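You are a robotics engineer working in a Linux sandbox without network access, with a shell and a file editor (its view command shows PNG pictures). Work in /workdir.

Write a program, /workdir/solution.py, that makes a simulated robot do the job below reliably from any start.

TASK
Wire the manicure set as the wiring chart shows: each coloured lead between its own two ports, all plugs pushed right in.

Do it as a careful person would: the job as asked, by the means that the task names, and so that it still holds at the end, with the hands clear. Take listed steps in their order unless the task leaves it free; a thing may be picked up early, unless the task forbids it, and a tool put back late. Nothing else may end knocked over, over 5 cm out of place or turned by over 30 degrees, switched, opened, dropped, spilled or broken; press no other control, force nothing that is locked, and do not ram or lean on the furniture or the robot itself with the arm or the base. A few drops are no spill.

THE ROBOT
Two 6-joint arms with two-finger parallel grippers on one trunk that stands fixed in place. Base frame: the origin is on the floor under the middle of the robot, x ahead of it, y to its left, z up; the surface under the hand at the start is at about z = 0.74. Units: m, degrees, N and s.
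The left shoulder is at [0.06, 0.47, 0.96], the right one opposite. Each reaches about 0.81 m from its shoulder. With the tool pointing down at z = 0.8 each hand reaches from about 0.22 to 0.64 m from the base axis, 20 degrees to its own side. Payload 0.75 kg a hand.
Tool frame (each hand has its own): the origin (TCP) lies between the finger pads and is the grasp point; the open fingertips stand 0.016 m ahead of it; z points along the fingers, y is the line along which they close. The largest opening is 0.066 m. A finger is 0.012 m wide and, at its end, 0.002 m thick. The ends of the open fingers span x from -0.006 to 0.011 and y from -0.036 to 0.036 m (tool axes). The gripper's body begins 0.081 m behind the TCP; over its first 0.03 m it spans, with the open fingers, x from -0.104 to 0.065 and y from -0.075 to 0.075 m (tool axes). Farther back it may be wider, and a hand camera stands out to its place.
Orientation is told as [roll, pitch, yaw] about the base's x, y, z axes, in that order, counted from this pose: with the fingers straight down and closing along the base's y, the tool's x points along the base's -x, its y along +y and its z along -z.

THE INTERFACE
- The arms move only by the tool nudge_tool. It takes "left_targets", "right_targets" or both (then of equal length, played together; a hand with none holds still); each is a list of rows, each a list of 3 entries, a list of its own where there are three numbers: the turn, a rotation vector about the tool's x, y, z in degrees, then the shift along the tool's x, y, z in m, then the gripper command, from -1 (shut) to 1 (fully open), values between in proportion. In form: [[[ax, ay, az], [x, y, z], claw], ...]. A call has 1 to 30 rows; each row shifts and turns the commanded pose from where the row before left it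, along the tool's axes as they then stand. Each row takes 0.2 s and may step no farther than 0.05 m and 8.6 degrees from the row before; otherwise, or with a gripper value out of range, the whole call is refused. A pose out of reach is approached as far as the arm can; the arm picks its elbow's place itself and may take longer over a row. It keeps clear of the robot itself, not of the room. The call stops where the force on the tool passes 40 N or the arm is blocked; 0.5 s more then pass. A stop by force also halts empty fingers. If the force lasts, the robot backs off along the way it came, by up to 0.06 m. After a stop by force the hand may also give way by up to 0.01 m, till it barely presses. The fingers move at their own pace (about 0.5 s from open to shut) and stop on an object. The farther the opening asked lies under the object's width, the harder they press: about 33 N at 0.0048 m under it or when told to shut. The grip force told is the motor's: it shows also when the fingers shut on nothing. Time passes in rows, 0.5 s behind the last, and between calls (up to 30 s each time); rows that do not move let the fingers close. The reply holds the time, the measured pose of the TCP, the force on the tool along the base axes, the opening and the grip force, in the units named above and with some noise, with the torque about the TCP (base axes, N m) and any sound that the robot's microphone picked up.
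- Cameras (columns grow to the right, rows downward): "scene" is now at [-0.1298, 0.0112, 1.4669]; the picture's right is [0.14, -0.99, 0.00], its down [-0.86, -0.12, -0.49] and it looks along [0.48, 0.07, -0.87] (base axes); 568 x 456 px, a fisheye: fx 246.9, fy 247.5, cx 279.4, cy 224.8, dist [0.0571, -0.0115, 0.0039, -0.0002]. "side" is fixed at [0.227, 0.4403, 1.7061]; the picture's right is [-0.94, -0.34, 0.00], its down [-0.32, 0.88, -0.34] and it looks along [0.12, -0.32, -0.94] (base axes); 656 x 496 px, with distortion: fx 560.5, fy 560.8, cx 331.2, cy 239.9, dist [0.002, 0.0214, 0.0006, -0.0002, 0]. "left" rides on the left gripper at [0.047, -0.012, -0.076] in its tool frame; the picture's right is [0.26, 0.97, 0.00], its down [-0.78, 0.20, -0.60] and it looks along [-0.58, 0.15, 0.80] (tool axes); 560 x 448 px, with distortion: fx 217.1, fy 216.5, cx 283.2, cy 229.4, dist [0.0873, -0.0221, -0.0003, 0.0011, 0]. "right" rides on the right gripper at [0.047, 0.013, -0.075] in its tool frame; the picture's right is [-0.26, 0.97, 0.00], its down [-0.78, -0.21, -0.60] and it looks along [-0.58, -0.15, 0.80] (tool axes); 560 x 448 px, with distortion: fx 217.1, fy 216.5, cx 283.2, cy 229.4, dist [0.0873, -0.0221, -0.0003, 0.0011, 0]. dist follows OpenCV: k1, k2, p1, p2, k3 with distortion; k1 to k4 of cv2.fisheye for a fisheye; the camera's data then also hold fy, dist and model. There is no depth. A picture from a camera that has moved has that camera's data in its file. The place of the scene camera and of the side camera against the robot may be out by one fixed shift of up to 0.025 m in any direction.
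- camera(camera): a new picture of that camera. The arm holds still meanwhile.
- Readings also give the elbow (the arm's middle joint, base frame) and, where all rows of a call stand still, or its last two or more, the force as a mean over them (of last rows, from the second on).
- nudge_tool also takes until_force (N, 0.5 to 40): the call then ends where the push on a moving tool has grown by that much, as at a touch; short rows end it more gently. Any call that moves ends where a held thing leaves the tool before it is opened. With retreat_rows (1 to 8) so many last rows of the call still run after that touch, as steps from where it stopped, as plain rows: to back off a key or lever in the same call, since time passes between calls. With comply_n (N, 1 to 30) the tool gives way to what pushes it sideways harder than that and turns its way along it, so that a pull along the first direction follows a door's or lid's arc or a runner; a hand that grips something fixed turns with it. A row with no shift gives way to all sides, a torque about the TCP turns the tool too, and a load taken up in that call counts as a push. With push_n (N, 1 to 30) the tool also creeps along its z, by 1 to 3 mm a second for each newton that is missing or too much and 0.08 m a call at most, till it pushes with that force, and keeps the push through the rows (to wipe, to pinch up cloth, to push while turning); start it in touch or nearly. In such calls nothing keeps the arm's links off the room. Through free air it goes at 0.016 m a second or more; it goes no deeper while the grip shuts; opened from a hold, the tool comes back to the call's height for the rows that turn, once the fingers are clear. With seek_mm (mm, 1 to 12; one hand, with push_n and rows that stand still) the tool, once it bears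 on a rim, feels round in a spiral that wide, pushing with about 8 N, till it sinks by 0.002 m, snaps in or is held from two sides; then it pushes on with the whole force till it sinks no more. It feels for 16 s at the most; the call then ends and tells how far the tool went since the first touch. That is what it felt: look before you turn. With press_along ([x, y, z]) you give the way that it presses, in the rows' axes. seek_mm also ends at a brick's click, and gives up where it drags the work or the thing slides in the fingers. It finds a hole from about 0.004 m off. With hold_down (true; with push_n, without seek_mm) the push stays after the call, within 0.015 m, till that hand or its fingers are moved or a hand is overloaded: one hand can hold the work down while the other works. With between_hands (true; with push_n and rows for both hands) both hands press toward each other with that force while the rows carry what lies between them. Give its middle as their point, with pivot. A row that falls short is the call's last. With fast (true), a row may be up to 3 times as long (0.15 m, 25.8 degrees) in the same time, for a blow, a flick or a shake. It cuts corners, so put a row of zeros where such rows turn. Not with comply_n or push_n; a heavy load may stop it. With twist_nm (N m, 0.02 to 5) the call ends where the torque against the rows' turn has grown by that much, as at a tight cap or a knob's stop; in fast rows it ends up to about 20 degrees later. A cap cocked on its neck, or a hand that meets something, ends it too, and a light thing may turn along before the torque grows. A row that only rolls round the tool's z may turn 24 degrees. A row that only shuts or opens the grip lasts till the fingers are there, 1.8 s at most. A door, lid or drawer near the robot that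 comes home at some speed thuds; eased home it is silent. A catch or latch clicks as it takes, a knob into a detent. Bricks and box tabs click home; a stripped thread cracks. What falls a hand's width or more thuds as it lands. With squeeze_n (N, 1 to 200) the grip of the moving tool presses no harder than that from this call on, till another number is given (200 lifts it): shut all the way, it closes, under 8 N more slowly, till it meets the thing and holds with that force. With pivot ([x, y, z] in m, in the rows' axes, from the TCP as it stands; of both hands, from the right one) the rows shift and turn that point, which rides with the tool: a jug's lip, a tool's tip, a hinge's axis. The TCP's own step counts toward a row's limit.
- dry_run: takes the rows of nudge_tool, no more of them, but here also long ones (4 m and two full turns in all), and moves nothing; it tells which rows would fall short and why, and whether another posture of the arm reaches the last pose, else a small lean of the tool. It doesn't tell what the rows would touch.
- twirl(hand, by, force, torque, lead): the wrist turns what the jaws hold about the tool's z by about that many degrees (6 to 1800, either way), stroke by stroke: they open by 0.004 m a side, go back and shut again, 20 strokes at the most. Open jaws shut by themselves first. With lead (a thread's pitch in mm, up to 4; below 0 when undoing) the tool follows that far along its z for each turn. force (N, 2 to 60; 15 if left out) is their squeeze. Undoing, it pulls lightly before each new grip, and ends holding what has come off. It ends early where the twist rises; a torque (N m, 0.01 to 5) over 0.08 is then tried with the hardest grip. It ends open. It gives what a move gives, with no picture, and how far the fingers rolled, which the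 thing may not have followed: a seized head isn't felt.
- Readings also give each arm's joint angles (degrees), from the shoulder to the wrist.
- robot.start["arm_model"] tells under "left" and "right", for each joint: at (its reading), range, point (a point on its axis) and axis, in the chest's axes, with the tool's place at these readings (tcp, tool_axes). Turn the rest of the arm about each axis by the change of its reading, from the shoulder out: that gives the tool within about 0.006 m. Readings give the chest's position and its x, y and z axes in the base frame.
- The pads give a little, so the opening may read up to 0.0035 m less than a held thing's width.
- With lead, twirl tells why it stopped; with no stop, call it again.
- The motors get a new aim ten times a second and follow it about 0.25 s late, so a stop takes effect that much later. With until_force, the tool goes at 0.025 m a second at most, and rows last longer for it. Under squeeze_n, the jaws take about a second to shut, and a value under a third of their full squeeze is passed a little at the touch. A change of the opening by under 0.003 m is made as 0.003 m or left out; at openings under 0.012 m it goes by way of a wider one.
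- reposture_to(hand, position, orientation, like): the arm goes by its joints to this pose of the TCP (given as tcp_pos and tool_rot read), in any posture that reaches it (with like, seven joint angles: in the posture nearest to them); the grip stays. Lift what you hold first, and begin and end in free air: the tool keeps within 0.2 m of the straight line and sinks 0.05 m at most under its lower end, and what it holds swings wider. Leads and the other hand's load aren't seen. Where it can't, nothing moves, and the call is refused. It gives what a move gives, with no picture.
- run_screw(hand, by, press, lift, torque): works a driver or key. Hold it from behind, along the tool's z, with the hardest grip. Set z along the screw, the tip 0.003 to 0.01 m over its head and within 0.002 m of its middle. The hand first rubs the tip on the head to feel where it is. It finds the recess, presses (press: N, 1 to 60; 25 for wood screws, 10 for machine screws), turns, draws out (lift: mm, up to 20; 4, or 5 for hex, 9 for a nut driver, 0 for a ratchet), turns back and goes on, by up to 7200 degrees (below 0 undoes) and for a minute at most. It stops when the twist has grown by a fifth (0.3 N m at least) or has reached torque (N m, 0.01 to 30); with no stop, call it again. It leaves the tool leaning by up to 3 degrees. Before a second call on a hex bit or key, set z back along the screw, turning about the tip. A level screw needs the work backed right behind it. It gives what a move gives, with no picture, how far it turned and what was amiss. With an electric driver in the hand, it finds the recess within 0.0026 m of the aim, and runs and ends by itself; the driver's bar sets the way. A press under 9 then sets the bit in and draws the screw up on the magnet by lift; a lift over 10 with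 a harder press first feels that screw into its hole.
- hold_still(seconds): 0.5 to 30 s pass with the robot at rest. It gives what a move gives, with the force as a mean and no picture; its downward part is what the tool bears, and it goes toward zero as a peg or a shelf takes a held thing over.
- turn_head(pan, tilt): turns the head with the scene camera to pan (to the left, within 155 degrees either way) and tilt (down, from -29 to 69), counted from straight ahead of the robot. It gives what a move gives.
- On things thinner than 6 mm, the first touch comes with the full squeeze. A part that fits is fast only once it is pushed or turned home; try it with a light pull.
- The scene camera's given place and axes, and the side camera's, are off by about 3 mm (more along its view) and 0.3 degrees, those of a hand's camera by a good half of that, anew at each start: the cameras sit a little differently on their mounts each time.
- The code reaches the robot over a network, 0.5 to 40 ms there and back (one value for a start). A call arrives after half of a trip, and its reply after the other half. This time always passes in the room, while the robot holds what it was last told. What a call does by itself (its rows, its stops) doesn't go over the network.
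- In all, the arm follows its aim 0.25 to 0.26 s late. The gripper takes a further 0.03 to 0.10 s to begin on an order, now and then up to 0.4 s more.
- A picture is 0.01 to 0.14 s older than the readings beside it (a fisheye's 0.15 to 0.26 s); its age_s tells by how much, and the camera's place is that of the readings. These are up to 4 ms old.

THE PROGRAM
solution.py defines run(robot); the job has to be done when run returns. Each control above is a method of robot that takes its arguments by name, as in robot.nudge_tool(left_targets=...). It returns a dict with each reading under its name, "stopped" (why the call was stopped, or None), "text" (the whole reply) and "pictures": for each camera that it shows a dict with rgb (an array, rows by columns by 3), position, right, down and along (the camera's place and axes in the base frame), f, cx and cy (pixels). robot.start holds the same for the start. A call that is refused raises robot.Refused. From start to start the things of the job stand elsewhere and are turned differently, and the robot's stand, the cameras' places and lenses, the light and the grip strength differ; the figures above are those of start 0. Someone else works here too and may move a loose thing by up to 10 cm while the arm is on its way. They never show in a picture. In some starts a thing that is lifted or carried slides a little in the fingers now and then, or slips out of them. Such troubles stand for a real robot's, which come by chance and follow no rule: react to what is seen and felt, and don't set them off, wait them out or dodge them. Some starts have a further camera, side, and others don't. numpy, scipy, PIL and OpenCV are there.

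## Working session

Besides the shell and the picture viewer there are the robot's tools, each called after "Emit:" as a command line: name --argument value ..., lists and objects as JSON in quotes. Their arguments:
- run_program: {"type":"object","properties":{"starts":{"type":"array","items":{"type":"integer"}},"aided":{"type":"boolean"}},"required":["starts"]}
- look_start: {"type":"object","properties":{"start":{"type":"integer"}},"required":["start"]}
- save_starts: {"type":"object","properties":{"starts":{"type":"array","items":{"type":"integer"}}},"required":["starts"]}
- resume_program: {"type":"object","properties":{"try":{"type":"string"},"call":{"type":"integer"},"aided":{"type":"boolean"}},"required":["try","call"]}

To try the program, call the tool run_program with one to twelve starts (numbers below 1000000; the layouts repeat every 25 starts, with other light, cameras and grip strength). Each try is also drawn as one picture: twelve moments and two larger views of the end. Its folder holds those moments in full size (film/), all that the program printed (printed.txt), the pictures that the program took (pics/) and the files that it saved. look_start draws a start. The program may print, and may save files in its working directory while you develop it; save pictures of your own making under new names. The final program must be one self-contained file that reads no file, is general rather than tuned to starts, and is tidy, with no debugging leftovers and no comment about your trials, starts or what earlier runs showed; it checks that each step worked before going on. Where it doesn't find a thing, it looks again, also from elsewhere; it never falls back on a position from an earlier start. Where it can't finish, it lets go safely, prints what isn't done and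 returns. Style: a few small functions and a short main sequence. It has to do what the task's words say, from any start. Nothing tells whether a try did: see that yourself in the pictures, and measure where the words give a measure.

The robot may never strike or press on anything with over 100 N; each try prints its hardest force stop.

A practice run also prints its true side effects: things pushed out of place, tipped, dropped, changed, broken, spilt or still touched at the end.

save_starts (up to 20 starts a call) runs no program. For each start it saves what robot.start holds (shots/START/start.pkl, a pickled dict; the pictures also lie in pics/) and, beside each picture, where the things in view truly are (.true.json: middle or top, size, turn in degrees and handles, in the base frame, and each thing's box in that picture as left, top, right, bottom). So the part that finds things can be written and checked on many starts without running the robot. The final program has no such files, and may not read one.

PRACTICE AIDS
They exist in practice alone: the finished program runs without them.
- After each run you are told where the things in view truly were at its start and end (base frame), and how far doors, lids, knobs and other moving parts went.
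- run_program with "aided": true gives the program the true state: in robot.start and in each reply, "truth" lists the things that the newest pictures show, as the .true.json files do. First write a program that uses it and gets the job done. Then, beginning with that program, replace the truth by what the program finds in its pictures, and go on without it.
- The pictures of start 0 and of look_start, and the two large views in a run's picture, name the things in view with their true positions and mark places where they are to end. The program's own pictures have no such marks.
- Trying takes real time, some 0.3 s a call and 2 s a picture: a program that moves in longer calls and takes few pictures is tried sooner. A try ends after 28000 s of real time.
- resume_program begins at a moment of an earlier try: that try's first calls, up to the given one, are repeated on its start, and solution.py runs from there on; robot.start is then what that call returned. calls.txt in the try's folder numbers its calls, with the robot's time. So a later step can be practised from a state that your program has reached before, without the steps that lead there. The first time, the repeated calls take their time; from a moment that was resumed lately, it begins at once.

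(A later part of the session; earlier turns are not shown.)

```bash
cd /workdir && cat src/e_scene.py src/f_plan.py src/f_trim.py
```

```text
# ---------------------------------------------------------------- the overview

# Width, height, and the colour of the front: its chroma and its log brightness against the wood.
UNITS = {"NAIL LAMP": (0.19, 0.152, (-0.14, 0.25, 0.2)), "DUST EXTRACTOR": (0.17, 0.087, (0.14, 0.33, -0.2)),
         "POWER HUB": (0.19, 0.086, (-0.01, 0.08, -1.2)), "DRILL CONTROL": (0.15, 0.101, (0.06, 0.58, -0.8)),
         "HANDPIECE DOCK": (0.08, 0.076, (-0.15, 0.27, -0.28))}
FOOT = 0.004
HEAD_POSES = [(5, 52), (15, 44), (-5, 58)]
# Where the chart draws the ports, from the first to the last.
CHART_PLACES = np.array([0, 0.272, 0.433, 0.522, 0.607, 0.744, 0.854, 1])
# How each ink on the chart departs from the paper, in log red/green and log blue/green.
INKS = {"yellow": (0.065, -0.22), "green": (-0.085, -0.14), "red": (0.25, -0.03), "blue": (-0.055, 0.1)}


def find_units(view):
    """The rough pose of each unit's face that shows, from left to right, from where its colour begins behind the bare wood."""
    grid = table_grid(np.array([0.54, 0.15, TABLE]), (0.2, 0.7))
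    bright = np.log(view.sample(view.grey, grid) + 4)
    colours = np.dstack([view.sample(chroma(view), grid), bright - np.median(bright[:40, 150:-150])])
    kinds = np.array([(0, 0, -0.1)] + [colour for _, _, colour in UNITS.values()])
    nearest = np.linalg.norm((colours[:, :, None] - kinds) * [1, 1, 0.3], axis=-1).argmin(-1)
    x, y = np.mgrid[-60:61, -60:61] * MAP_CELL
    faces, vacant = {}, np.ones(nearest.shape, bool)
    for kind, (name, (width, _, _)) in enumerate(UNITS.items(), 1):
        best = 1.2
        for yaw in np.radians(np.arange(-24, 25, 3)):
            behind, beside = x * np.cos(yaw) + y * np.sin(yaw), np.abs(y * np.cos(yaw) - x * np.sin(yaw)) - width / 2
            front, wood = ((np.abs(behind - side * 0.012) < 0.012) & (beside < 0) for side in (1, -1))
            flanks = (np.abs(behind - 0.006) < 0.006) & (np.abs(beside - 0.007) < 0.007)
            score = (correlate(nearest == kind, front / front.sum() - 0.5 * flanks / flanks.sum())
                     + correlate(nearest == 0, wood / wood.sum())) * vacant
            if score.max() > best:
                best, place = score.max(), grid.reshape(-1, 3)[score.argmax()]
                faces[name] = pose(np.c_[-heading(yaw + np.pi / 2), UP, -heading(yaw)], place + FOOT * UP)
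        if name in faces:
            vacant &= grid[..., 1] < faces[name][1, 3] - width / 2
    return faces


def overview(robot, faces, attempt):
    """A picture of the scene, from another head pose at each attempt. Sets the faces of the units that show in it."""
    pan, tilt = HEAD_POSES[attempt % len(HEAD_POSES)]
    robot.turn_head(pan=pan, tilt=tilt)
    view = View(robot.camera(camera="scene")["pictures"]["scene"])
    faces.update(find_units(view))
    return view


def read_chart(view, faces):
    """The lead's colour for each port, from the upright strokes on the chart behind the hub, or None."""
    left, up = np.meshgrid(np.arange(0.35, -0.35, -0.002), np.arange(0.08, 0.32, 0.002))
    sheet = view.sample(np.float32(view.rgb), faces["POWER HUB"][:3, 3] + np.dstack([0.2 + up / 4, left, up]))
    sheet = np.log(cv2.blur(sheet, (1, 13)) + 4)
    ink, inks = sheet - cv2.morphologyEx(sheet, cv2.MORPH_CLOSE, np.ones((1, 21))), np.array(list(INKS.values()))
    along = cv2.blur(ink[..., ::2] - ink[..., 1:2], (3, 1)) @ unit(inks).T
    kind = along.argmax(-1)
    combs = np.array([np.rint(first + CHART_PLACES * width) for width in range(120, 190) for first in range(350 - width)], int)
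    strokes = np.clip(along.max(-1) / np.linalg.norm(inks, axis=1)[kind], 0, 1.5)[:, combs]
    row, comb = np.unravel_index(strokes.prod(-1).argmax(), strokes.shape[:2])
    wiring = [list(INKS)[index] for index in kind[row, combs[comb]]]
    return wiring if strokes[row, comb].min() > 0.25 and all(wiring.count(colour) == 2 for colour in INKS) else None


def in_front(plug, faces):
    places = [(carry(np.linalg.inv(face), plug[:3, 3]), UNITS[name][0]) for name, face in faces.items()]
    return all(out > 0.008 or abs(across) > width / 2 + 0.01 for (across, _, out), width in places)


def loose_plugs(views, faces, colour, count):
    """The likeliest plugs of a colour that lie in front of the units, from left to right."""
    middle, plugs = np.array([0.42, 0.15, TABLE + PLUG_RADIUS]), []
    found = [item for view in views for item in lying_plugs(view, colour, middle, (0.24, 0.6))]
    for _, plug in sorted(found, key=lambda item: -item[0]):
        if in_front(plug, faces) and all(distance(plug, other) > 0.025 for other in plugs):
            plugs.append(plug)
    return sorted(plugs[:count], key=lambda plug: -plug[1, 3])


def clutter(view, spot, colours):
    """How much of the table round a plug's place is covered by these leads."""
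    x, y = np.mgrid[-0.04:0.04:MAP_CELL, -0.024:0.024:MAP_CELL]
    return sum(view.sample(tint(view, colour), carry(spot, np.dstack([x, y, 0 * x]))).mean() for colour in colours)


# ---------------------------------------------------------------- choosing an arm and a way to hold it

PAD = np.array([0.0025, 0.0, 0.0112])
HOLD_AT, PIN_LENGTH = -0.004, PIN_TIP - BODY_END
TILTS = np.radians([12, 18, 24, 30])
RELAY_STRAIN = 4
# Corners of the fingers, the gripper's body, its camera and its bracket, in the tool's axes.
HAND = np.array([(x, side * y, z) for side in (1, -1) for x, y, z in [
    (-0.026, 0.045, -0.044), (0.03, 0.045, -0.044), (-0.03, 0.075, -0.081), (0.03, 0.075, -0.081),
    (0.07, 0.03, -0.06), (-0.065, 0.03, -0.09), (-0.104, 0.03, -0.09), (-0.104, 0.03, -0.125)]])


def planned_grip(tilt):
    """Where a well-held plug sits, in the tool's axes."""
    axes = tool_axes(0, tilt, 0).T
    return pose(axes, PAD - HOLD_AT * axes[:, 0])


def hand_for(plug, roll, grip):
    return moved(plug, np.r_[0, 0, 0, roll, 0, 0]) @ np.linalg.inv(grip)


def socket(face, place, gap):
    """The pose of a plug whose pin is still gap away from a port."""
    tip = carry(face, [place, PORT_HEIGHT, 0]) + gap * unit(face[:3, 2] * [1, 1, 0])
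    return pose(np.c_[-face[:3, 2], -face[:3, 0], face[:3, 1]], tip + PIN_TIP * face[:3, 2])


def pin_offset(face, place, plug):
    """Where the pin's tip is from the port: to the right, up and out."""
    return carry(np.linalg.inv(face) @ plug, [PIN_TIP, 0, 0]) - [place, PORT_HEIGHT, 0]


def clearance(hand, faces):
    points = carry(hand, HAND)
    room = points[:, 2].min() - TABLE - 0.015
    for name, face in faces.items():
        width, height, _ = UNITS[name]
        across, up, out = carry(np.linalg.inv(face), points).T
        room = min(room, np.max([np.abs(across) - width / 2, up + FOOT - height, out], axis=0).min())
    return room


def strain(arm, hand, faces, bend):
    """How awkward a pose is: the elbow straighter than bend, the wrist nearly straight, the hand near something."""
    joints = arm.posture(hand)
    if joints is None or joints[2] < 0.7:
        return np.inf
    shortfall = np.array([bend - joints[2], 0.45 - joints[4], 0.006 - clearance(hand, faces)])
    return (np.maximum(shortfall / [0.3, 0.12, 0.005], 0) ** 2).sum()


def roll_at_port(arm, faces, port, grip):
    """The least strain of plugging in with this grip, and the roll that gives it."""
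    name, _, place = port
    return min((sum(strain(arm, hand_for(socket(faces[name], place, gap), roll, grip), faces, bend)
                    for gap, bend in ((0.05, 1.0), (-PIN_LENGTH, 1.5))) + (roll / 0.7) ** 2, roll)
               for roll in -arm.sign * np.radians(np.arange(-10, 41, 10)))


def drawn_back(arm, plug):
    """The way up from a lying plug, slanted so that the joints keep their direction as the hand comes down."""
    return UP - 0.25 * unit((plug[:3, 3] - arm.points[1]) * [1, 1, 0]) - 0.15 * plug[:3, 0]


def roll_at_table(arm, faces, plug, tilt):
    """The least strain of taking a lying plug with this tilt, and the roll that gives it."""
    hands = {roll: hand_for(plug, roll, planned_grip(tilt)) for roll in np.radians([0, -7, 7, -14, 14, -21, 21])}
    return min((max(strain(arm, shifted(hand, height * drawn_back(arm, plug)), faces, 0.9) for height in (0, 0.06))
                + (roll / 0.12) ** 2, roll) for roll, hand in hands.items())


def easiest(ways, what):
    """The (arm, tilt) of the least strain."""
    way = min(ways, key=ways.get)
    if ways[way] > 40:
        raise Trouble(f"the {what} is out of reach")
    return way


def ways_to_port(arms, faces, port):
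    """The strain of plugging in, for each (arm, tilt)."""
    return {(arm, tilt): roll_at_port(arm, faces, port, planned_grip(tilt))[0] + ((tilt - 0.33) / 0.2) ** 2 + 4 * arm.misses[port]
            for arm, tilt in product(arms, TILTS)}


def ways_to_plug(arms, faces, plug):
    """The strain of taking a lying plug, for each (arm, tilt)."""
    return {(arm, tilt): roll_at_table(arm, faces, plug, tilt)[0] + ((tilt - 0.25) / 0.5) ** 2
            for arm, tilt in product(arms, [*np.radians([-12, 0]), *TILTS])}


def route(arms, faces, to_port, plug):
    """The (arm, tilt) that takes a plug and the one that plugs it in. Where they differ, it is laid down between."""
    to_plug = ways_to_plug(arms, faces, plug)
    direct = {way: to_port[way] + to_plug[way] for way in to_port}
    taker, plugger = easiest(to_plug, "plug"), easiest(to_port, "port")
    if min(direct.values()) < to_plug[taker] + to_port[plugger] + RELAY_STRAIN:
        return (min(direct, key=direct.get),) * 2
    return taker, plugger


def free_spot(view, faces, port, ways):
    """A place on the table near a port, clear of leads, that both ways reach."""
    def trouble(spot):
        return 40 * clutter(view, spot, LEADS) + sum(roll_at_table(arm, faces, spot, tilt)[0] for arm, tilt in ways)

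    name, _, place = port
    spots = [(socket(faces[name], place + aside, gap), aside) for aside in np.arange(-0.15, 0.16, 0.03) for gap in (0.05, 0.08, 0.11)]
    spots = [(shifted(spot, (TABLE + PLUG_RADIUS - spot[2, 3]) * UP), (aside / 0.12) ** 2) for spot, aside in spots]
    return min(spots, key=lambda item: trouble(item[0]) + item[1])[0]


# ---------------------------------------------------------------- learning how the joints are misread

# Where the hand stands before a face (to the right, up, out) and how it is held (yaw, tilt, roll), for the left arm.
SURVEY = [((0.0, 0.11, 0.11), (0, 15, 0)), ((-0.05, 0.09, 0.09), (-20, 15, 0)), ((0.0, 0.08, 0.07), (0, 20, -25)),
          ((0.05, 0.09, 0.1), (20, 15, 0)), ((0.0, 0.09, 0.16), (0, 32, 0))]
# How far off the joints, the arm's place and the face's heading are likely to be.
TRIM_SPREAD = np.r_[np.radians([0.6, 0.6, 0.7, 4, 4, 4]), 0.03, 0.03, 0.007, 0.06]


def trim(arm, sightings, rough):
    """Sets the arm's bias and shift so that its sightings of a face agree with the overview. Gives the face."""
    def misfits(x):
        face = moved(rough, [0, 0, 0, 0, x[9], 0])
        steps = [step_between(face, shifted(arm.forward(joints + x[:6])[0], x[6:9] - arm.shift) @ seen) for joints, seen in sightings]
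        return np.r_[(steps / np.repeat([0.001, 0.01], 3)).ravel(), x / TRIM_SPREAD]

    x = least_squares(misfits, np.zeros(10), loss="soft_l1", x_scale=0.01).x
    arm.bias, arm.shift = x[:6], x[6:9]
    arm.read(arm.reply)
    return moved(rough, [0, 0, 0, 0, x[9], 0])


def calibrate(arm, faces, name):
    """Looks at one face from several sides. Tells whether it was made out often enough."""
    face, sightings = faces[name], []
    for place, angles in SURVEY:
        yaw, tilt, roll = np.radians(angles) * [arm.sign, 1, arm.sign]
        hand = pose(tool_axes(yaw_of(-face[:3, 2]) + yaw, tilt, roll), carry(face, np.multiply(place, [arm.sign, 1, 1])))
        if strain(arm, hand, faces, 0.8) > 4:
            continue
        arm.go(hand, pace=0.04)
        view = arm.look()
        hide_leads(view)
        for reach, twist in ((0.03, 0.05), (0.07, 0.25)):
            found, match, area = find_face(view, name, face, reach, twist)
            if match > 0.8 and area > 0.001:
                sightings.append((arm.joints - arm.bias, np.linalg.inv(arm.pose) @ found))
                face = trim(arm, sightings, faces[name])
                break
    return len(sightings) > 2
```

```bash
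cd /workdir && cat src/g_take.py src/i_main.py
```

```text
# ---------------------------------------------------------------- taking a plug and laying it down

CARRY_HEIGHT = 0.055


def park(arm):
    rest = pose(TOOL_DOWN, [0.28, 0.5 * arm.sign, 0.93])
    if distance(arm.pose, rest) > 0.03:
        arm.claw = OPEN
        arm.go(shifted(arm.pose, max(0.86 - arm.pose[2, 3], 0) * UP), rest, pace=0.04)
    arm.right_wrist()


def expected_grip(arm, tilt):
    """The planned grip, as far to one side as the camera last saw a plug between the fingers."""
    return shifted(planned_grip(tilt), [0, arm.held[1, 3], 0])


def hover(arm, faces, plug, tilt, height):
    """The hand's pose at a height over a lying plug."""
    cost, roll = roll_at_table(arm, faces, plug, tilt)
    if cost > 40:
        raise Trouble("the plug is out of reach")
    return shifted(hand_for(plug, roll, expected_grip(arm, tilt)), height * drawn_back(arm, plug))


def scan_table(arms, faces, port):
    """Pictures of the table on both sides of a port, from the hands."""
    views, (name, _, place) = [], port
    for aside in (-0.24, -0.08, 0.08, 0.24):
        spot = socket(faces[name], place + aside, 0.16)
        arm = arms[0] if spot[1, 3] > 0 else arms[1]
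        hand = shifted(hand_for(spot, 0, planned_grip(0)), 0.13 * UP)
        if strain(arm, hand, faces, 0.8) < 4:
            arm.go(hand, pace=0.04)
            views.append(arm.look())
            park(arm)
    return views


def sight_plug(view, faces, colour, guess, reach):
    """The lying plug nearest to a guess, as a hand's camera sees it."""
    found = [plug for score, plug in lying_plugs(view, colour, guess[:3, 3], (reach, reach)) if score > 0.45]
    for rough in sorted(found, key=lambda plug: distance(plug, guess)):
        rough[2, 3] = TABLE + PLUG_RADIUS
        plug, share = fit_plug(view, colour, rough, [0.01, 0.01, 0.002, 0.01, 0.04, 0.15])
        if share > 0.3 and in_front(plug, faces):
            return plug
    raise Trouble(f"there is no {colour} plug under the hand")


def see_grip(arm, view, colour):
    """Measures where the held plug sits in the tool's axes."""
    def behind_finger(points):
        return (points[:, 0] > -0.006) & (points[:, 1] * arm.sign < -0.003)

    starts = [moved(arm.pose @ arm.held, [slide, 0, 0, 0, 0, 0]) for slide in (0, -0.006, 0.006)]
    fits = [fit_plug(view, colour, start, [0.004, 0.002, 0.003, 0.01, 0.12, 0.02], behind_finger) for start in starts]
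    plug, share = max(fits[1:] + [(fits[0][0], fits[0][1] + 0.03)], key=lambda fit: fit[1])
    if share < 0.25 or not arm.holds_plug():
        raise Trouble(f"the {colour} plug is not in the fingers")
    arm.held = np.linalg.inv(arm.pose) @ plug


def close_on(arm, colour, tilt):
    arm.grip(SHUT)
    arm.held = expected_grip(arm, tilt)
    if not arm.holds_plug():
        raise Trouble(f"the fingers did not close on the {colour} plug")


def snagged(arm, view, others):
    """Whether another lead lies on the held plug."""
    x, y = np.mgrid[-0.018:0.012:0.0005, -0.003:0.0031:0.001]
    top = carry(arm.pose @ arm.held, np.dstack([x, y * (x > -BODY_END), 0 * x]))
    return any((view.sample(tint(view, colour), top) > 0.6).mean() > 0.04 for colour in others)


def crowded(view, plug, colour):
    """Whether a lead lies on a plug or where the fingers would close round it."""
    x, y = np.mgrid[-0.026:0.016:0.001, -0.026:0.0261:0.001]
    shares = [view.sample(tint(view, lead) * view.free, carry(plug, np.dstack([x, y, 0 * x]))) * (lead != colour or np.abs(y) > 0.012)
              for lead in LEADS]
    return (np.max(shares, axis=0) > 0.6).mean() > 0.01


def reach_round(arm, grasp, slant, parting):
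    """Brings the fingers down round a plug. To part the leads near it, they come down shut and open just above it."""
    if parting:
        arm.grip(SHUT)
        for height in (0.032, 0.018):
            arm.creep(shifted(grasp, height * UP))
        arm.grip(NARROW)
    else:
        arm.creep(shifted(grasp, 0.016 * slant))
    arm.creep(grasp)
    if arm.pose[2, 3] > grasp[2, 3] + 0.0035:
        arm.grip(AJAR)
        arm.go(grasp)


def take(arm, faces, colour, plug, tilt):
    """Picks up the plug that the hand is over."""
    arm.claw, start = AJAR, hover(arm, faces, plug, tilt, 0)
    arm.go(shifted(start, 0.065 * drawn_back(arm, plug)))
    arm.creep(shifted(start, 0.043 * drawn_back(arm, plug)))
    table = arm.look()
    plug = sight_plug(table, faces, colour, plug, 0.02)
    reach_round(arm, shifted(hover(arm, faces, plug, tilt, 0), -0.002 * UP), drawn_back(arm, plug), crowded(table, plug, colour))
    arm.origin = arm.pose
    close_on(arm, colour, tilt)
    arm.go(shifted(arm.pose, CARRY_HEIGHT * UP - 0.02 * plug[:3, 0]))
    view, others = arm.look(), set(LEADS) - {colour}
    if snagged(arm, view, others):
        steps = [0.035 * heading(yaw_of(plug[:3, 0]) + angle) for angle in np.radians([90, 135, 180, -135, -90])]
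        arm.origin = shifted(arm.origin, min(steps, key=lambda step: clutter(table, shifted(plug, step), others)))
        raise Trouble(f"another lead came up with the {colour} plug")
    see_grip(arm, view, colour)


def let_go(arm):
    arm.grip(NARROW)
    arm.go(shifted(arm.pose, 0.03 * UP - 0.04 * arm.pose[:3, 2] + 0.01 * arm.pose[:3, 0]))


def lay_down(arm, hand):
    arm.go(shifted(hand, CARRY_HEIGHT * UP), shifted(hand, 0.015 * UP))
    arm.go(shifted(hand, -0.002 * UP), pace=0.006)
    let_go(arm)


def stand_down(arm):
    """Puts back what the hand holds, and clears the table."""
    if arm.holds_plug() and arm.origin is not None and distance(arm.pose, arm.origin) > 0.01:
        arm.go(shifted(arm.pose, -0.03 * (arm.pose @ arm.held)[:3, 0] * [1, 1, 0]))
        lay_down(arm, arm.origin)
    elif arm.claw == SHUT:
        let_go(arm)
    park(arm)


# ---------------------------------------------------------------- the job

# The ports in the order in which they are wired: each lead's leading end first, and upper leads before lower ones.
ORDER = [3, 2, 1, 0, 4, 5, 7, 6]
STEPS, ATTEMPTS, ROUNDS = 32, 3, 3


def read_bench(robot, faces):
    """Finds the units and reads the chart. Gives the lead's colour for each port."""
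    for attempt in range(2 * len(HEAD_POSES)):
        view = overview(robot, faces, attempt)
        wiring = len(faces) == len(UNITS) and read_chart(view, faces)
        if wiring:
            return wiring
    raise Trouble("the units or the chart cannot be made out")


def prepare(robot, arms, faces):
    """Reads the bench and calibrates both arms. Gives the lead's colour for each port."""
    wiring = read_bench(robot, faces)
    for arm, names in zip(arms, (("DUST EXTRACTOR", "POWER HUB"), ("DRILL CONTROL", "POWER HUB"))):
        if not any(calibrate(arm, faces, name) for name in names):
            raise Trouble(f"the {arm.side} hand's camera cannot make out the units")
        park(arm)
    return wiring


def make_way(arms, arm):
    for other in arms:
        if other is not arm:
            park(other)


def fetch(arms, view, faces, port, colour, plug, to_port):
    """Gets a lying plug into a hand that can plug it in, if need be by way of a better spot. Gives that (arm, tilt)."""
    for _ in range(5):
        taker, plugger = route(arms, faces, to_port, plug)
        arm, tilt = taker
        make_way(arms, arm)
        arm.claw = OPEN
        arm.go(hover(arm, faces, plug, tilt, 0.09), pace=0.04)
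        guess, plug = plug, sight_plug(arm.look(), faces, colour, plug, 0.08)
        if distance(guess, plug) > 0.035 or guess[:3, 0] @ plug[:3, 0] < 0.9:
            continue
        take(arm, faces, colour, plug, tilt)
        if taker == plugger:
            return plugger
        plug = free_spot(view, faces, port, (taker, plugger))
        lay_down(arm, hand_for(plug, roll_at_table(arm, faces, plug, tilt)[1], arm.held))
    raise Trouble(f"the {colour} plug could not be fetched")


def wire_port(arms, view, faces, port, colour, plug):
    """Sees to it that one port has its plug, right in."""
    to_port = ways_to_port(arms, faces, port)
    arm, tilt = easiest(to_port, "port") if plug is None else route(arms, faces, to_port, plug)[1]
    depth = inspect(arm, faces, port, colour, tilt)
    if depth is None:
        if plug is None:
            raise Trouble(f"there is no loose {colour} plug in sight")
        arm, tilt = fetch(arms, view, faces, port, colour, plug, to_port)
        Insertion(arm, faces, port, colour).run()
    elif depth < SEATED:
        push_further(arm, faces, port, colour, tilt, depth)
    else:
        return
    let_go(arm)
    if (inspect(arm, faces, port, colour, tilt) or 0) < SEATED:
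        raise Trouble(f"the {colour} plug is not right in")


def allot(views, faces, wiring, ports):
    """A loose plug for each of these ports, as far as they are seen: of a lead's two, the left one for the left port."""
    plugs = {}
    for colour in LEADS:
        own = sorted(index for index in ports if wiring[index] == colour)
        found = loose_plugs(views, faces, colour, len(own)) if own else []
        plugs.update(zip(own, found * 2))
    return plugs


def wire_next(robot, arms, faces, wiring, todo, tries):
    """Wires the next port that has attempts left in this round, and strikes it off."""
    index = min(todo, key=lambda index: tries[index] // ATTEMPTS)
    view = overview(robot, faces, tries[index])
    tries[index] += 1
    plugs = allot([view], faces, wiring, todo)
    if tries[index] % ATTEMPTS == 0:
        plugs.update(allot(scan_table(arms, faces, PORTS[index]), faces, wiring, todo))
    wire_port(arms, view, faces, PORTS[index], wiring[index], plugs.get(index))
    todo.remove(index)


def unwired_ports(robot, arms, faces, wiring):
    """Looks at every port. Gives those that are not seen to have their plug right in."""
    overview(robot, faces, 0)
    todo = list(ORDER)
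    for index, port in enumerate(PORTS):
        with suppress(Trouble):
            arm, tilt = easiest(ways_to_port(arms, faces, port), "port")
            make_way(arms, arm)
            if (inspect(arm, faces, port, wiring[index], tilt) or 0) >= SEATED:
                todo.remove(index)
    return todo


def tried(step, robot, arms, *arguments):
    """Runs a step and clears the table after it. Gives its result, or None after trouble."""
    try:
        return step(robot, arms, *arguments)
    except (Trouble, robot.Refused) as trouble:
        print("Trouble:", trouble)
        return None
    finally:
        for arm in arms:
            stand_down(arm)


def run(robot):
    arms, faces, todo, tries = [Arm(robot, "left"), Arm(robot, "right")], {}, list(ORDER), [0] * len(PORTS)
    for arm in arms:
        park(arm)
    wiring = tried(prepare, robot, arms, faces)
    for _ in range(STEPS if wiring else 0):
        tried(wire_next, robot, arms, faces, wiring, todo, tries)
        if not todo:
            todo = tried(unwired_ports, robot, arms, faces, wiring)
            todo = list(ORDER) if todo is None else todo
        if all(tries[index] >= ROUNDS * ATTEMPTS for index in todo):
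            break
    print("Not wired: " + ", ".join(" ".join(PORTS[index][:2]) for index in todo) if todo else "All plugs are in.")
```

```bash
cd /workdir && cat src/h_plug_in.py; cat dev_head.py dev_tail.py; cat rep.py brief.py
```

```text
# ---------------------------------------------------------------- plugging in

SEATED = PIN_LENGTH - 0.002
# How far a face may seem to move from one look to the next, while it stands and while it is pushed.
STANDING = [0.0007, 0.0007, 0.0007, 0.004, 0.004, 0.004]
SLIDING = [0.001, 0.0003, 0.004, 0.002, 0.01, 0.002]


def inspect(arm, faces, port, colour, tilt):
    """Looks at a port from above and sets its face right. Gives how deep a plug's pin is in it, or None."""
    name, _, place = port
    roll = roll_at_port(arm, faces, port, planned_grip(tilt))[1]
    arm.claw = OPEN
    for gap, height, twist in ((0.05, 0.07, 0.05), (0.09, 0.1, 0.15)):
        arm.go(shifted(hand_for(socket(faces[name], place, gap), roll, planned_grip(tilt)), height * UP), pace=0.04)
        view = arm.look()
        hide_leads(view)
        face, match, area = find_face(view, name, faces[name], gap, twist)
        if match > 0.75 and area > 0.0008:
            faces[name] = face
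            fits = [fit_plug(view, colour, socket(face, place, gap), [0.004, 0.0004, 0.0004, 0.01, 0.03, 0.03]) for gap in (-0.01, -0.003)]
            plug, share = max(fits, key=lambda fit: fit[1])
            return -pin_offset(face, place, plug)[2] if share > 0.3 else None
    raise Trouble(f"the {name.lower()} is not where it seemed to be")


class Insertion:
    """Guides a held plug into a port by the hand's camera.

    A picture gives the line of sight to the pin well, and its distance poorly; scale sets that right at a touch.
    """

    def __init__(self, arm, faces, port, colour):
        self.arm, self.faces, self.port, self.colour, (self.name, _, self.place) = arm, faces, port, colour, port
        self.scale, self.bearable = 0.99, 40

    def choose_roll(self):
        cost, self.roll = roll_at_port(self.arm, self.faces, self.port, self.arm.held)
        along, _, up = carry(np.linalg.inv(self.arm.held), PAD)
        if cost > self.bearable or not -0.012 < along < 0.004 or abs(up) > 0.007:
            raise Trouble(f"the {self.colour} plug sits badly in the fingers")
        self.bearable = min(self.bearable, cost + 5)

    def take_stance(self):
        """Notes how the hand is turned and how its joints trail, to keep both through the pushes."""
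        self.axes, self.lag = self.hand(0)[:3, :3], self.arm.lag()

    def grip(self):
        return shifted(self.arm.held, (self.scale - 1) * (carry(self.arm.held, [PIN_TIP, 0, 0]) - self.arm.eye))

    def hand(self, gap):
        return hand_for(socket(self.faces[self.name], self.place, gap), self.roll, self.grip())

    def offset(self):
        return pin_offset(self.faces[self.name], self.place, self.arm.pose @ self.grip())

    def rescale(self, axes):
        """Moves the pin along its line of sight till it is nearest to the port in these axes of the face."""
        eye = carry(np.linalg.inv(self.faces[self.name]) @ self.arm.pose, self.arm.eye) - [self.place, PORT_HEIGHT, 0]
        sight = (self.offset() - eye)[axes] / self.scale
        self.scale = -eye[axes] @ sight / (sight @ sight)

    def look(self, priors, spread, reach):
        """Measures the plug in the fingers and the face afresh. Tells whether the face was made out."""
        view = self.arm.look()
        see_grip(self.arm, view, self.colour)
        hide_leads(view)
        corners = [(x, y * r, z * r) for x, r in ((0, 0.007), (BODY_END, 0.007), (PIN_TIP, 0.003)) for y in (-1, 1) for z in (-1, 1)]
        cv2.fillConvexPoly(view.free, cv2.convexHull(np.int32(view.project(carry(self.arm.pose @ self.arm.held, corners)))), 0)
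        fits = [align_face(view, self.name, start, prior, np.diag(1 / np.square(spread))) for start, prior in priors]
        face, _, match, _ = max(fits, key=lambda fit: fit[2])
        if match < 0.7:
            found, score, _ = find_face(view, self.name, priors[0][0], reach, 0.0)
            face, match = (found, score) if score > max(0.75, match + 0.1) else (face, match)
        self.faces[self.name] = face if match > 0.55 else priors[0][0]
        return match > 0.55

    def line_up(self, gaps):
        """Brings the pin up to the port. Tells whether it stands true."""
        self.arm.go(self.hand(gaps[0] + 0.014))
        anchor, seen = self.faces[self.name], False
        for gap in gaps:
            if gap < 0.015 and not seen:
                raise Trouble(f"the {self.name.lower()} is not where it was")
            self.arm.creep(self.hand(gap))
            seen |= self.look([(self.faces[self.name], anchor)], STANDING, np.clip(gap / 2, 0.005, 0.02))
            anchor = anchor if distance(anchor, self.faces[self.name]) < 0.005 else self.faces[self.name]
        return np.linalg.norm(self.offset()[:2]) < 0.002

    def push(self, loads):
        """Presses along the port's axis with each load in turn. Tells whether the plug snapped in, and whether it was seen."""
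        arm, face, snapped = self.arm, self.faces[self.name], False
        tip = carry(arm.pose @ self.grip(), [PIN_TIP, 0, 0])
        for load in loads:
            pads = carry(self.hand(self.offset()[2] - 0.0015), PAD)
            joints = arm.solve(pose(self.axes, pads - self.axes @ PAD), arm.joints)[0]
            torques = arm.forward(joints)[1][:3].T @ -face[:3, 2] * load
            arm.send([joints + self.lag + torques / STIFFNESS])
            if snapped:
                break
            snapped = "snap" in str(arm.reply.get("heard"))
        travel = carry(arm.pose @ self.grip(), [PIN_TIP, 0, 0]) - tip
        return snapped, self.look([(shifted(face, share * travel),) * 2 for share in (0.5, 1, 0)], SLIDING, 0.015)

    def entered(self):
        """Whether the pin, as it was last seen, is in the port's mouth. If not, it is taken to rest on the face."""
        scale = self.scale
        self.rescale([0, 1])
        if np.linalg.norm(self.offset()[:2]) < 0.002 and self.offset()[2] < -0.001:
            return True
        self.rescale([2])
        self.scale = np.clip(self.scale, scale - 0.03, scale + 0.03)
        return False

    def push_home(self):
        """Pushes on, also while the unit slides back to the rail. Tells whether the plug is home."""
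        for loads in [(9, 12, 15, 18, 21)] + [(18, 21, 24)] * 6:
            before = self.arm.pose
            snapped, seen = self.push(loads)
            if snapped or (seen and not self.entered()):
                return snapped
            if distance(before, self.arm.pose) < 0.002 and loads[0] > 9:
                return seen and -self.offset()[2] > SEATED
        return False

    def run(self):
        self.choose_roll()
        if not self.arm.go(shifted(self.hand(0.075), 0.02 * UP)):
            raise Trouble(f"the {self.colour} plug did not get to its port")
        self.arm.misses[self.port] += 1
        for attempt in range(5):
            if self.line_up((0.05, 0.035, 0.022, 0.013, 0.007, 0.003)[2 * bool(attempt):]):
                self.take_stance()
                _, seen = self.push((0, 2, 4, 6))
                if (not seen or self.entered()) and self.push_home():
                    self.arm.misses[self.port] -= 1
                    return
            self.choose_roll()
        raise Trouble(f"the {self.colour} plug would not go in")


def push_further(arm, faces, port, colour, tilt, depth):
    """Takes hold of a plug that is part way in its port, and pushes it home."""
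    name, _, place = port
    grasp = hand_for(socket(faces[name], place, -depth), roll_at_port(arm, faces, port, planned_grip(tilt))[1], planned_grip(tilt))
    back = -grasp[:3, 2] + 0.4 * faces[name][:3, 2]
    arm.claw, arm.origin = NARROW, None
    arm.go(shifted(grasp, 0.05 * back))
    for gap in (0.03, 0.015, 0):
        arm.creep(shifted(grasp, gap * back))
    close_on(arm, colour, tilt)
    insertion = Insertion(arm, faces, port, colour)
    insertion.look([(faces[name],) * 2], STANDING, 0.01)
    insertion.choose_roll()
    insertion.take_stance()
    insertion.push_home()

import pickle
np.set_printoptions(precision=1,suppress=True,linewidth=190)
def true_plug(t):
    a=np.radians(t['yaw']+90);R=Rotation.from_euler('ZY',[a,-np.radians(t['tilt']-90)]).as_matrix()
    return pose(R,np.array(t['centre']))
def true_face(t):
    f=heading(np.radians(t['yaw']+90));return pose(np.array([[f[1],-f[0],0],UP,-f]).T,np.array([*t['centre'][:2],.744])-.075*f)
class Spy:
    def __init__(s,r): s.r=r;s.start=r.start;s.Refused=r.Refused;s.log=[];s.last=r.start;s.tag='';s.truth=r.start.get('truth') or [];s.known={t['name']:t for t in s.truth}
    def __getattr__(s,n):
        def f(**k):
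            x=getattr(s.r,n)(**k)
            if n=='camera': s.log.append(dict(s.last,pictures=x['pictures'],truth=x.get('truth'),tag=s.tag));s.truth=x.get('truth') or [];s.known.update({t['name']:t for t in s.truth})
            else:
                s.last=x;s.log.append(dict(x,call=(n,k)))
                ls=[l[:70] for l in x['text'].split('\n') if 'out of reach' in l or ':' not in l or not l.startswith(('t:','left','right','chest','head ','stops so'))]
                if ls: say('   !',len(s.log),ls)
            return x
        return f
    def dump(s): pickle.dump(s.log,open('log.pkl','wb'))

# ---- development harness
import time,traceback
SPY=None;LOG=[]
def say(*a): LOG.append(' '.join(('[%s]'%' '.join('%.1f'%y for y in x)) if isinstance(x,np.ndarray) else str(x) for x in a))
def tplug(colour,near):
    ts=[t for t in SPY.truth if t['name']==colour+' plug']
    return min(ts,key=lambda t:np.linalg.norm(t['centre']-near)) if ts else None
def wrap(name,after,owner=None):
    f=getattr(owner,name) if owner else globals()[name]
    def g(*a,**k):
        if name in('sight_plug','inspect','look','take','calibrate','scan_table'):SPY.tag=name
        r=f(*a,**k)
        try:after(r,*a,**k)
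        except Exception as e: say('devfail',name,repr(e))
        return r
    setattr(owner,name,g) if owner else globals().__setitem__(name,g)
def npic():return sum('call' not in r for r in SPY.log)
LAST={'share':[]}
def note(**k):
    [r for r in SPY.log if 'call' not in r][-1].update(k)
wrap('fit_plug',lambda r,*a:LAST['share'].append(r[1]))
def sh():
    s=max(LAST['share'] or [0]);LAST['share']=[];return 's%.2f'%s
wrap('align_face',lambda r,*a:LAST.update(match=r[2],area=r[3]*1e4))
wrap('read_chart',lambda r,*a:say('chart',r))
wrap('calibrate',lambda r,arm,*a:say('cal',arm.side,r,np.degrees(arm.bias),arm.shift*1e3))
def d_sight(r,view,faces,c,guess,reach):
    t=tplug(c,r[:3,3]);say(' sight',npic()-1,r[:3,3]*1e3,'yaw %.0f pitch %.0f'%(np.degrees(yaw_of(r[:3,0])),np.degrees(r[2,0])),'moved',(r-guess)[:3,3]*1e3,sh());note(plug=r,colour=c);LAST['plug']=r
wrap('sight_plug',d_sight)
def d_take(r,arm,faces,c,plug,tilt):
    d=step_between(planned_grip(tilt),arm.held);say(' took',npic()-1,arm.side,'tilt %.0f'%np.degrees(tilt),arm.opening,d[:3]*1e3,np.degrees(d[4:]),sh(),'off',carry(np.linalg.inv(LAST['plug']),carry(LAST['closed'],expected_grip(arm,tilt)[:3,3]))*1e3);note(held=arm.held,colour=c)
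wrap('take',d_take)
def d_inspect(r,arm,faces,port,c,tilt):
    say(' inspect',npic()-1,arm.side[0],port[0][:5],'m%.2f a%.0f'%(LAST['match'],LAST['area']),'depth',r and round(r*1e3,1),sh());note(face=faces[port[0]],port=port,colour=c)
wrap('inspect',d_inspect)
def d_look(r,s,*a):
    t=tplug(s.colour,s.arm.pose[:3,3]);u=SPY.known.get(s.name.lower());true=t and u and pin_offset(true_face(u),s.place,true_plug(t))*1e3
    F=np.linalg.norm(s.arm.reply[s.arm.side+'_contact_force'])
    say('  look',npic()-1,s.offset()*1e3,*(('true',true,t['tilt']) if t and u else ()),sh(),'m%.2f a%.0f'%(LAST['match'],LAST['area']),'g',s.arm.held[:3,3]*1e3,'%.0f'%np.degrees(np.arcsin(s.arm.held[2,0])),'k%.3f F%.0f'%(s.scale,F),'r%.0f e%.0f w%.0f'%(np.degrees(getattr(s,'roll',0)),*np.degrees(s.arm.joints[[2,4]])))
    note(face=s.faces[s.name],held=s.arm.held,colour=s.colour,port=(s.name,'',s.place),true=true)
wrap('look',d_look,Insertion)
wrap('push',lambda r,s,*a:say('  push',a[0],r),Insertion)
wrap('push_home',lambda r,s,*a:say('  home',r,s.offset()*1e3,'k%.3f'%s.scale),Insertion)
wrap('line_up',lambda r,s,*a:say('  lined',r),Insertion)
wrap('lay_down',lambda r,arm,hand:say(' laid',arm.side,hand[:3,3]*1e3))
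_lk=Arm.look
def _look(arm):
    v=_lk(arm);note(bias=arm.bias,shift=arm.shift,held0=arm.held);return v
Arm.look=_look
_wp=wire_port
def wire_port(arms,view,faces,port,colour,plug):
    say('PORT',PORTS.index(port),colour,'call',len(SPY.log),'pic',npic());return _wp(arms,view,faces,port,colour,plug)
wrap('crowded',lambda r,*a:r and say(' crowded'))
wrap('close_on',lambda r,arm,*a:LAST.update(closed=arm.pose))
_print=print
def print(*a): say(*a,'pic',npic()-1);_print(*a)
_run=run
def run(robot):
    global SPY
    SPY=Spy(robot);t0=time.process_time()
    try:_run(SPY)
    except Exception: say(traceback.format_exc());_print(traceback.format_exc()[-600:])
    finally:
        SPY.dump();open('dev.txt','w').write('\n'.join(LOG)+'\n');_print('cpu %.0f'%(time.process_time()-t0),'tries',sum(l.startswith('PORT') for l in LOG))
from lib import *
import sys
def load(run):
    d=sorted(glob.glob('/workdir/runs/'+run+('' if 'start' in run else '*')))[-1];L=pickle.load(open(d+'/log.pkl','rb'))
    return d,L,[r for r in L if 'call' not in r]
def hand(d,r):
    class R: start=start(int(d.split('start')[-1])%25)
    side=list(r['pictures'])[0];A=Arm(R,side);A.bias=r.get('bias',A.bias);A.shift=r.get('shift',A.shift);A.held=r.get('held0',A.held);A.read(r);return A,A.mask(View(r['pictures'][side]))
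import sys,re,glob
# compact log: one line for each port that went smoothly, details for the others
full='-v' in sys.argv
for d in [a for a in sys.argv[1:] if a!='-v']:
  for run in sorted(glob.glob('/workdir/runs/'+d+('' if 'start' in d else '_*'))):
    T=open(run+'/dev.txt').read();print('==',run[14:])
    for B in re.split(r'\n(?=PORT)',T):
        L=B.split('\n')
        if not L[0].startswith('PORT'):
            print('\n'.join(l[:150] for l in L if not l.startswith('chart')));continue
        took=[l for l in L if l.startswith(' took')];homes=[l for l in L if l.startswith('  home')];lined=[l for l in L if l.startswith('  lined')]
        ins=[re.search(r'depth (\S+)',l).group(1) for l in L if l.startswith(' inspect')]
        tr=[l for l in L if l.startswith(('Trouble','Traceback','devfail'))]
        pose=[re.search(r'r\S+ e\S+ w\S+',l).group(0) for l in L if l.startswith('  look')]
        print(L[0][5:],'|',' '.join(l.split()[2][0]+l.split()[4]+'(%s)'%l.split(']')[0].split()[-1] for l in took),pose[-1:] and pose[-1],'lined',''.join(l.split()[1][0] for l in lined),'push',sum(l.startswith('  push') for l in L),'stops',B.count('stopped in'),'crowded' if 'crowded' in B else '','snap' if 'snap' in B else '','POP' if 'pop' in B else '',' '.join(ins),*tr)
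```

```bash
cd /workdir && python3 brief.py 021_start1 | cut -c1-220; cat lib.py top.py mv.py ed.py mk.sh
```

```text
== 021_start1
cal left True [-0.1 0.0 -0.1 2.5 0.2 -2.3] [12.9 18.0 2.3]
cal right True [0.0 0.4 0.4 -0.2 -2.6 0.2] [10.4 -4.8 8.7]
3 yellow call 28 pic 12 | l18(-0.2) r-20 e82 w28 lined T push 2 stops 0  snap  None 10.0
2 blue call 72 pic 26 | l12(0.0) r-10 e83 w39 lined T push 2 stops 0  snap  None 9.8
1 blue call 116 pic 40 |  [] lined  push 0 stops 0    None Trouble: there is no blue plug under the hand pic 43
1 blue call 128 pic 45 |  [] lined  push 0 stops 0    None Trouble: there is no blue plug under the hand pic 48
1 blue call 152 pic 54 | l18(0.3) r-0 e95 w34 lined T push 2 stops 0  snap  None 9.2
0 yellow call 196 pic 68 | l18(-2.2) r10 e107 w34 lined T push 2 stops 2  snap  None 10.1
4 red call 242 pic 82 | r18(-2.9) r20 e58 w42 lined T push 3 stops 2  snap  None 9.4
5 red call 293 pic 97 | r18(-3.2) r10 e71 w43 lined T push 2 stops 1  snap  None 10.0
7 green call 340 pic 111 |  [] lined  push 0 stops 0    None Trouble: there is no loose green plug in sight pic 111
7 green call 345 pic 113 |  [] lined  push 0 stops 0    None Trouble: there is no loose green plug in sight pic 113
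7 green call 361 pic 119 | r18(-3.5) r0 e99 w34 lined T push 3 stops 0 crowded snap  None 8.9
6 green call 414 pic 134 | r18(-3.0) r0 e83 w41 lined T push 2 stops 0  snap  None 9.7 9.9 9.8 9.5 9.7 9.1 9.1 9.6 8.5
import glob
exec(''.join(open(f).read() for f in sorted(glob.glob('/workdir/src/*.py'))))
np.set_printoptions(precision=2,suppress=True,linewidth=170)
from dev_load import *
def true_plug(t):
    a=np.radians(t['yaw']+90);R=Rotation.from_euler('ZY',[a,-np.radians(t['tilt']-90)]).as_matrix()
    return pose(R,np.array(t['centre']))
def true_face(t):
    f=heading(np.radians(t['yaw']+90));return pose(np.array([[f[1],-f[0],0],UP,-f]).T,np.array([*t['centre'][:2],.744])-.075*f)
def draw_plug(view,plug,colour,box=None,s=5):
    pts,n=plug_outline(view,plug);pl=view.project(carry(plug,pts));o,c=colour_edges(view,colour,pl,n,2)
    c0=view.project(plug[:3,3]).astype(int)-[40,55]
    M=np.array([[-s,0,s*(c0[0]+80)],[0,-s,s*(c0[1]+100)]],float)
    im=cv2.warpAffine(view.rgb,M,(80*s,100*s),flags=cv2.INTER_CUBIC);im=np.uint8(255*(im/255.)**.7)
    f=lambda p:tuple(np.int32(np.round(M[:,:2]@p+M[:,2])))
    for p,nn,oo,cc in zip(pl,n,o,c):
        cv2.circle(im,f(p),1,(255,255,255),-1)
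        if cc: cv2.circle(im,f(p+nn*oo),1,(255,0,255),-1)
    cv2.circle(im,f(view.project(carry(plug,[PIN_TIP,0,0]))),2,(0,255,255),-1)
    return im
from rep import *
ims=[]
for run in sys.argv[1:]:
    d,L,P=load(run)
    for k,r in enumerate(P):
        if 'scene' in r['pictures']:
            v=View(r['pictures']['scene']);x,y=np.mgrid[0.64:0.2:-0.0018,0.72:-0.42:-0.0018]
            im=v.sample(v.rgb,np.dstack([x,y,0*x+TABLE+.005])).copy();cv2.putText(im,run[-8:]+' %d'%k,(5,235),0,.6,(255,255,0),2);ims.append(im)
save('g1',grid(ims,3))
from rep import *
ims=[]
for run,ks in eval(sys.argv[1]):
    d,L,P=load(run)
    for k in ks:
        c,p=list(P[k]['pictures'].items())[0];im=np.ascontiguousarray(p['rgb'][::-1,::-1] if c!='scene' else p['rgb'])
        im=im[100:448,80:480].copy() if c!='scene' else im[60:408,100:500].copy()
        cv2.putText(im,run[9:]+':%d'%k,(5,25),0,.7,(255,255,0),2);ims.append(im)
save('g1',grid(ims,4))
def sub(f,a,b,n=1):
    s=open('/workdir/src/'+f).read();assert s.count(a)>=1,(f,a);open('/workdir/src/'+f,'w').write(s.replace(a,b) if n==0 else s.replace(a,b,n))
def between(f,a,b,new):
    s=open('/workdir/src/'+f).read();i=s.index(a);j=s.index(b,i) if b else len(s);open('/workdir/src/'+f,'w').write(s[:i]+new+s[j:])
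cat src/*.py dev_head.py dev_tail.py > solution.py; python -c "import solution"
```

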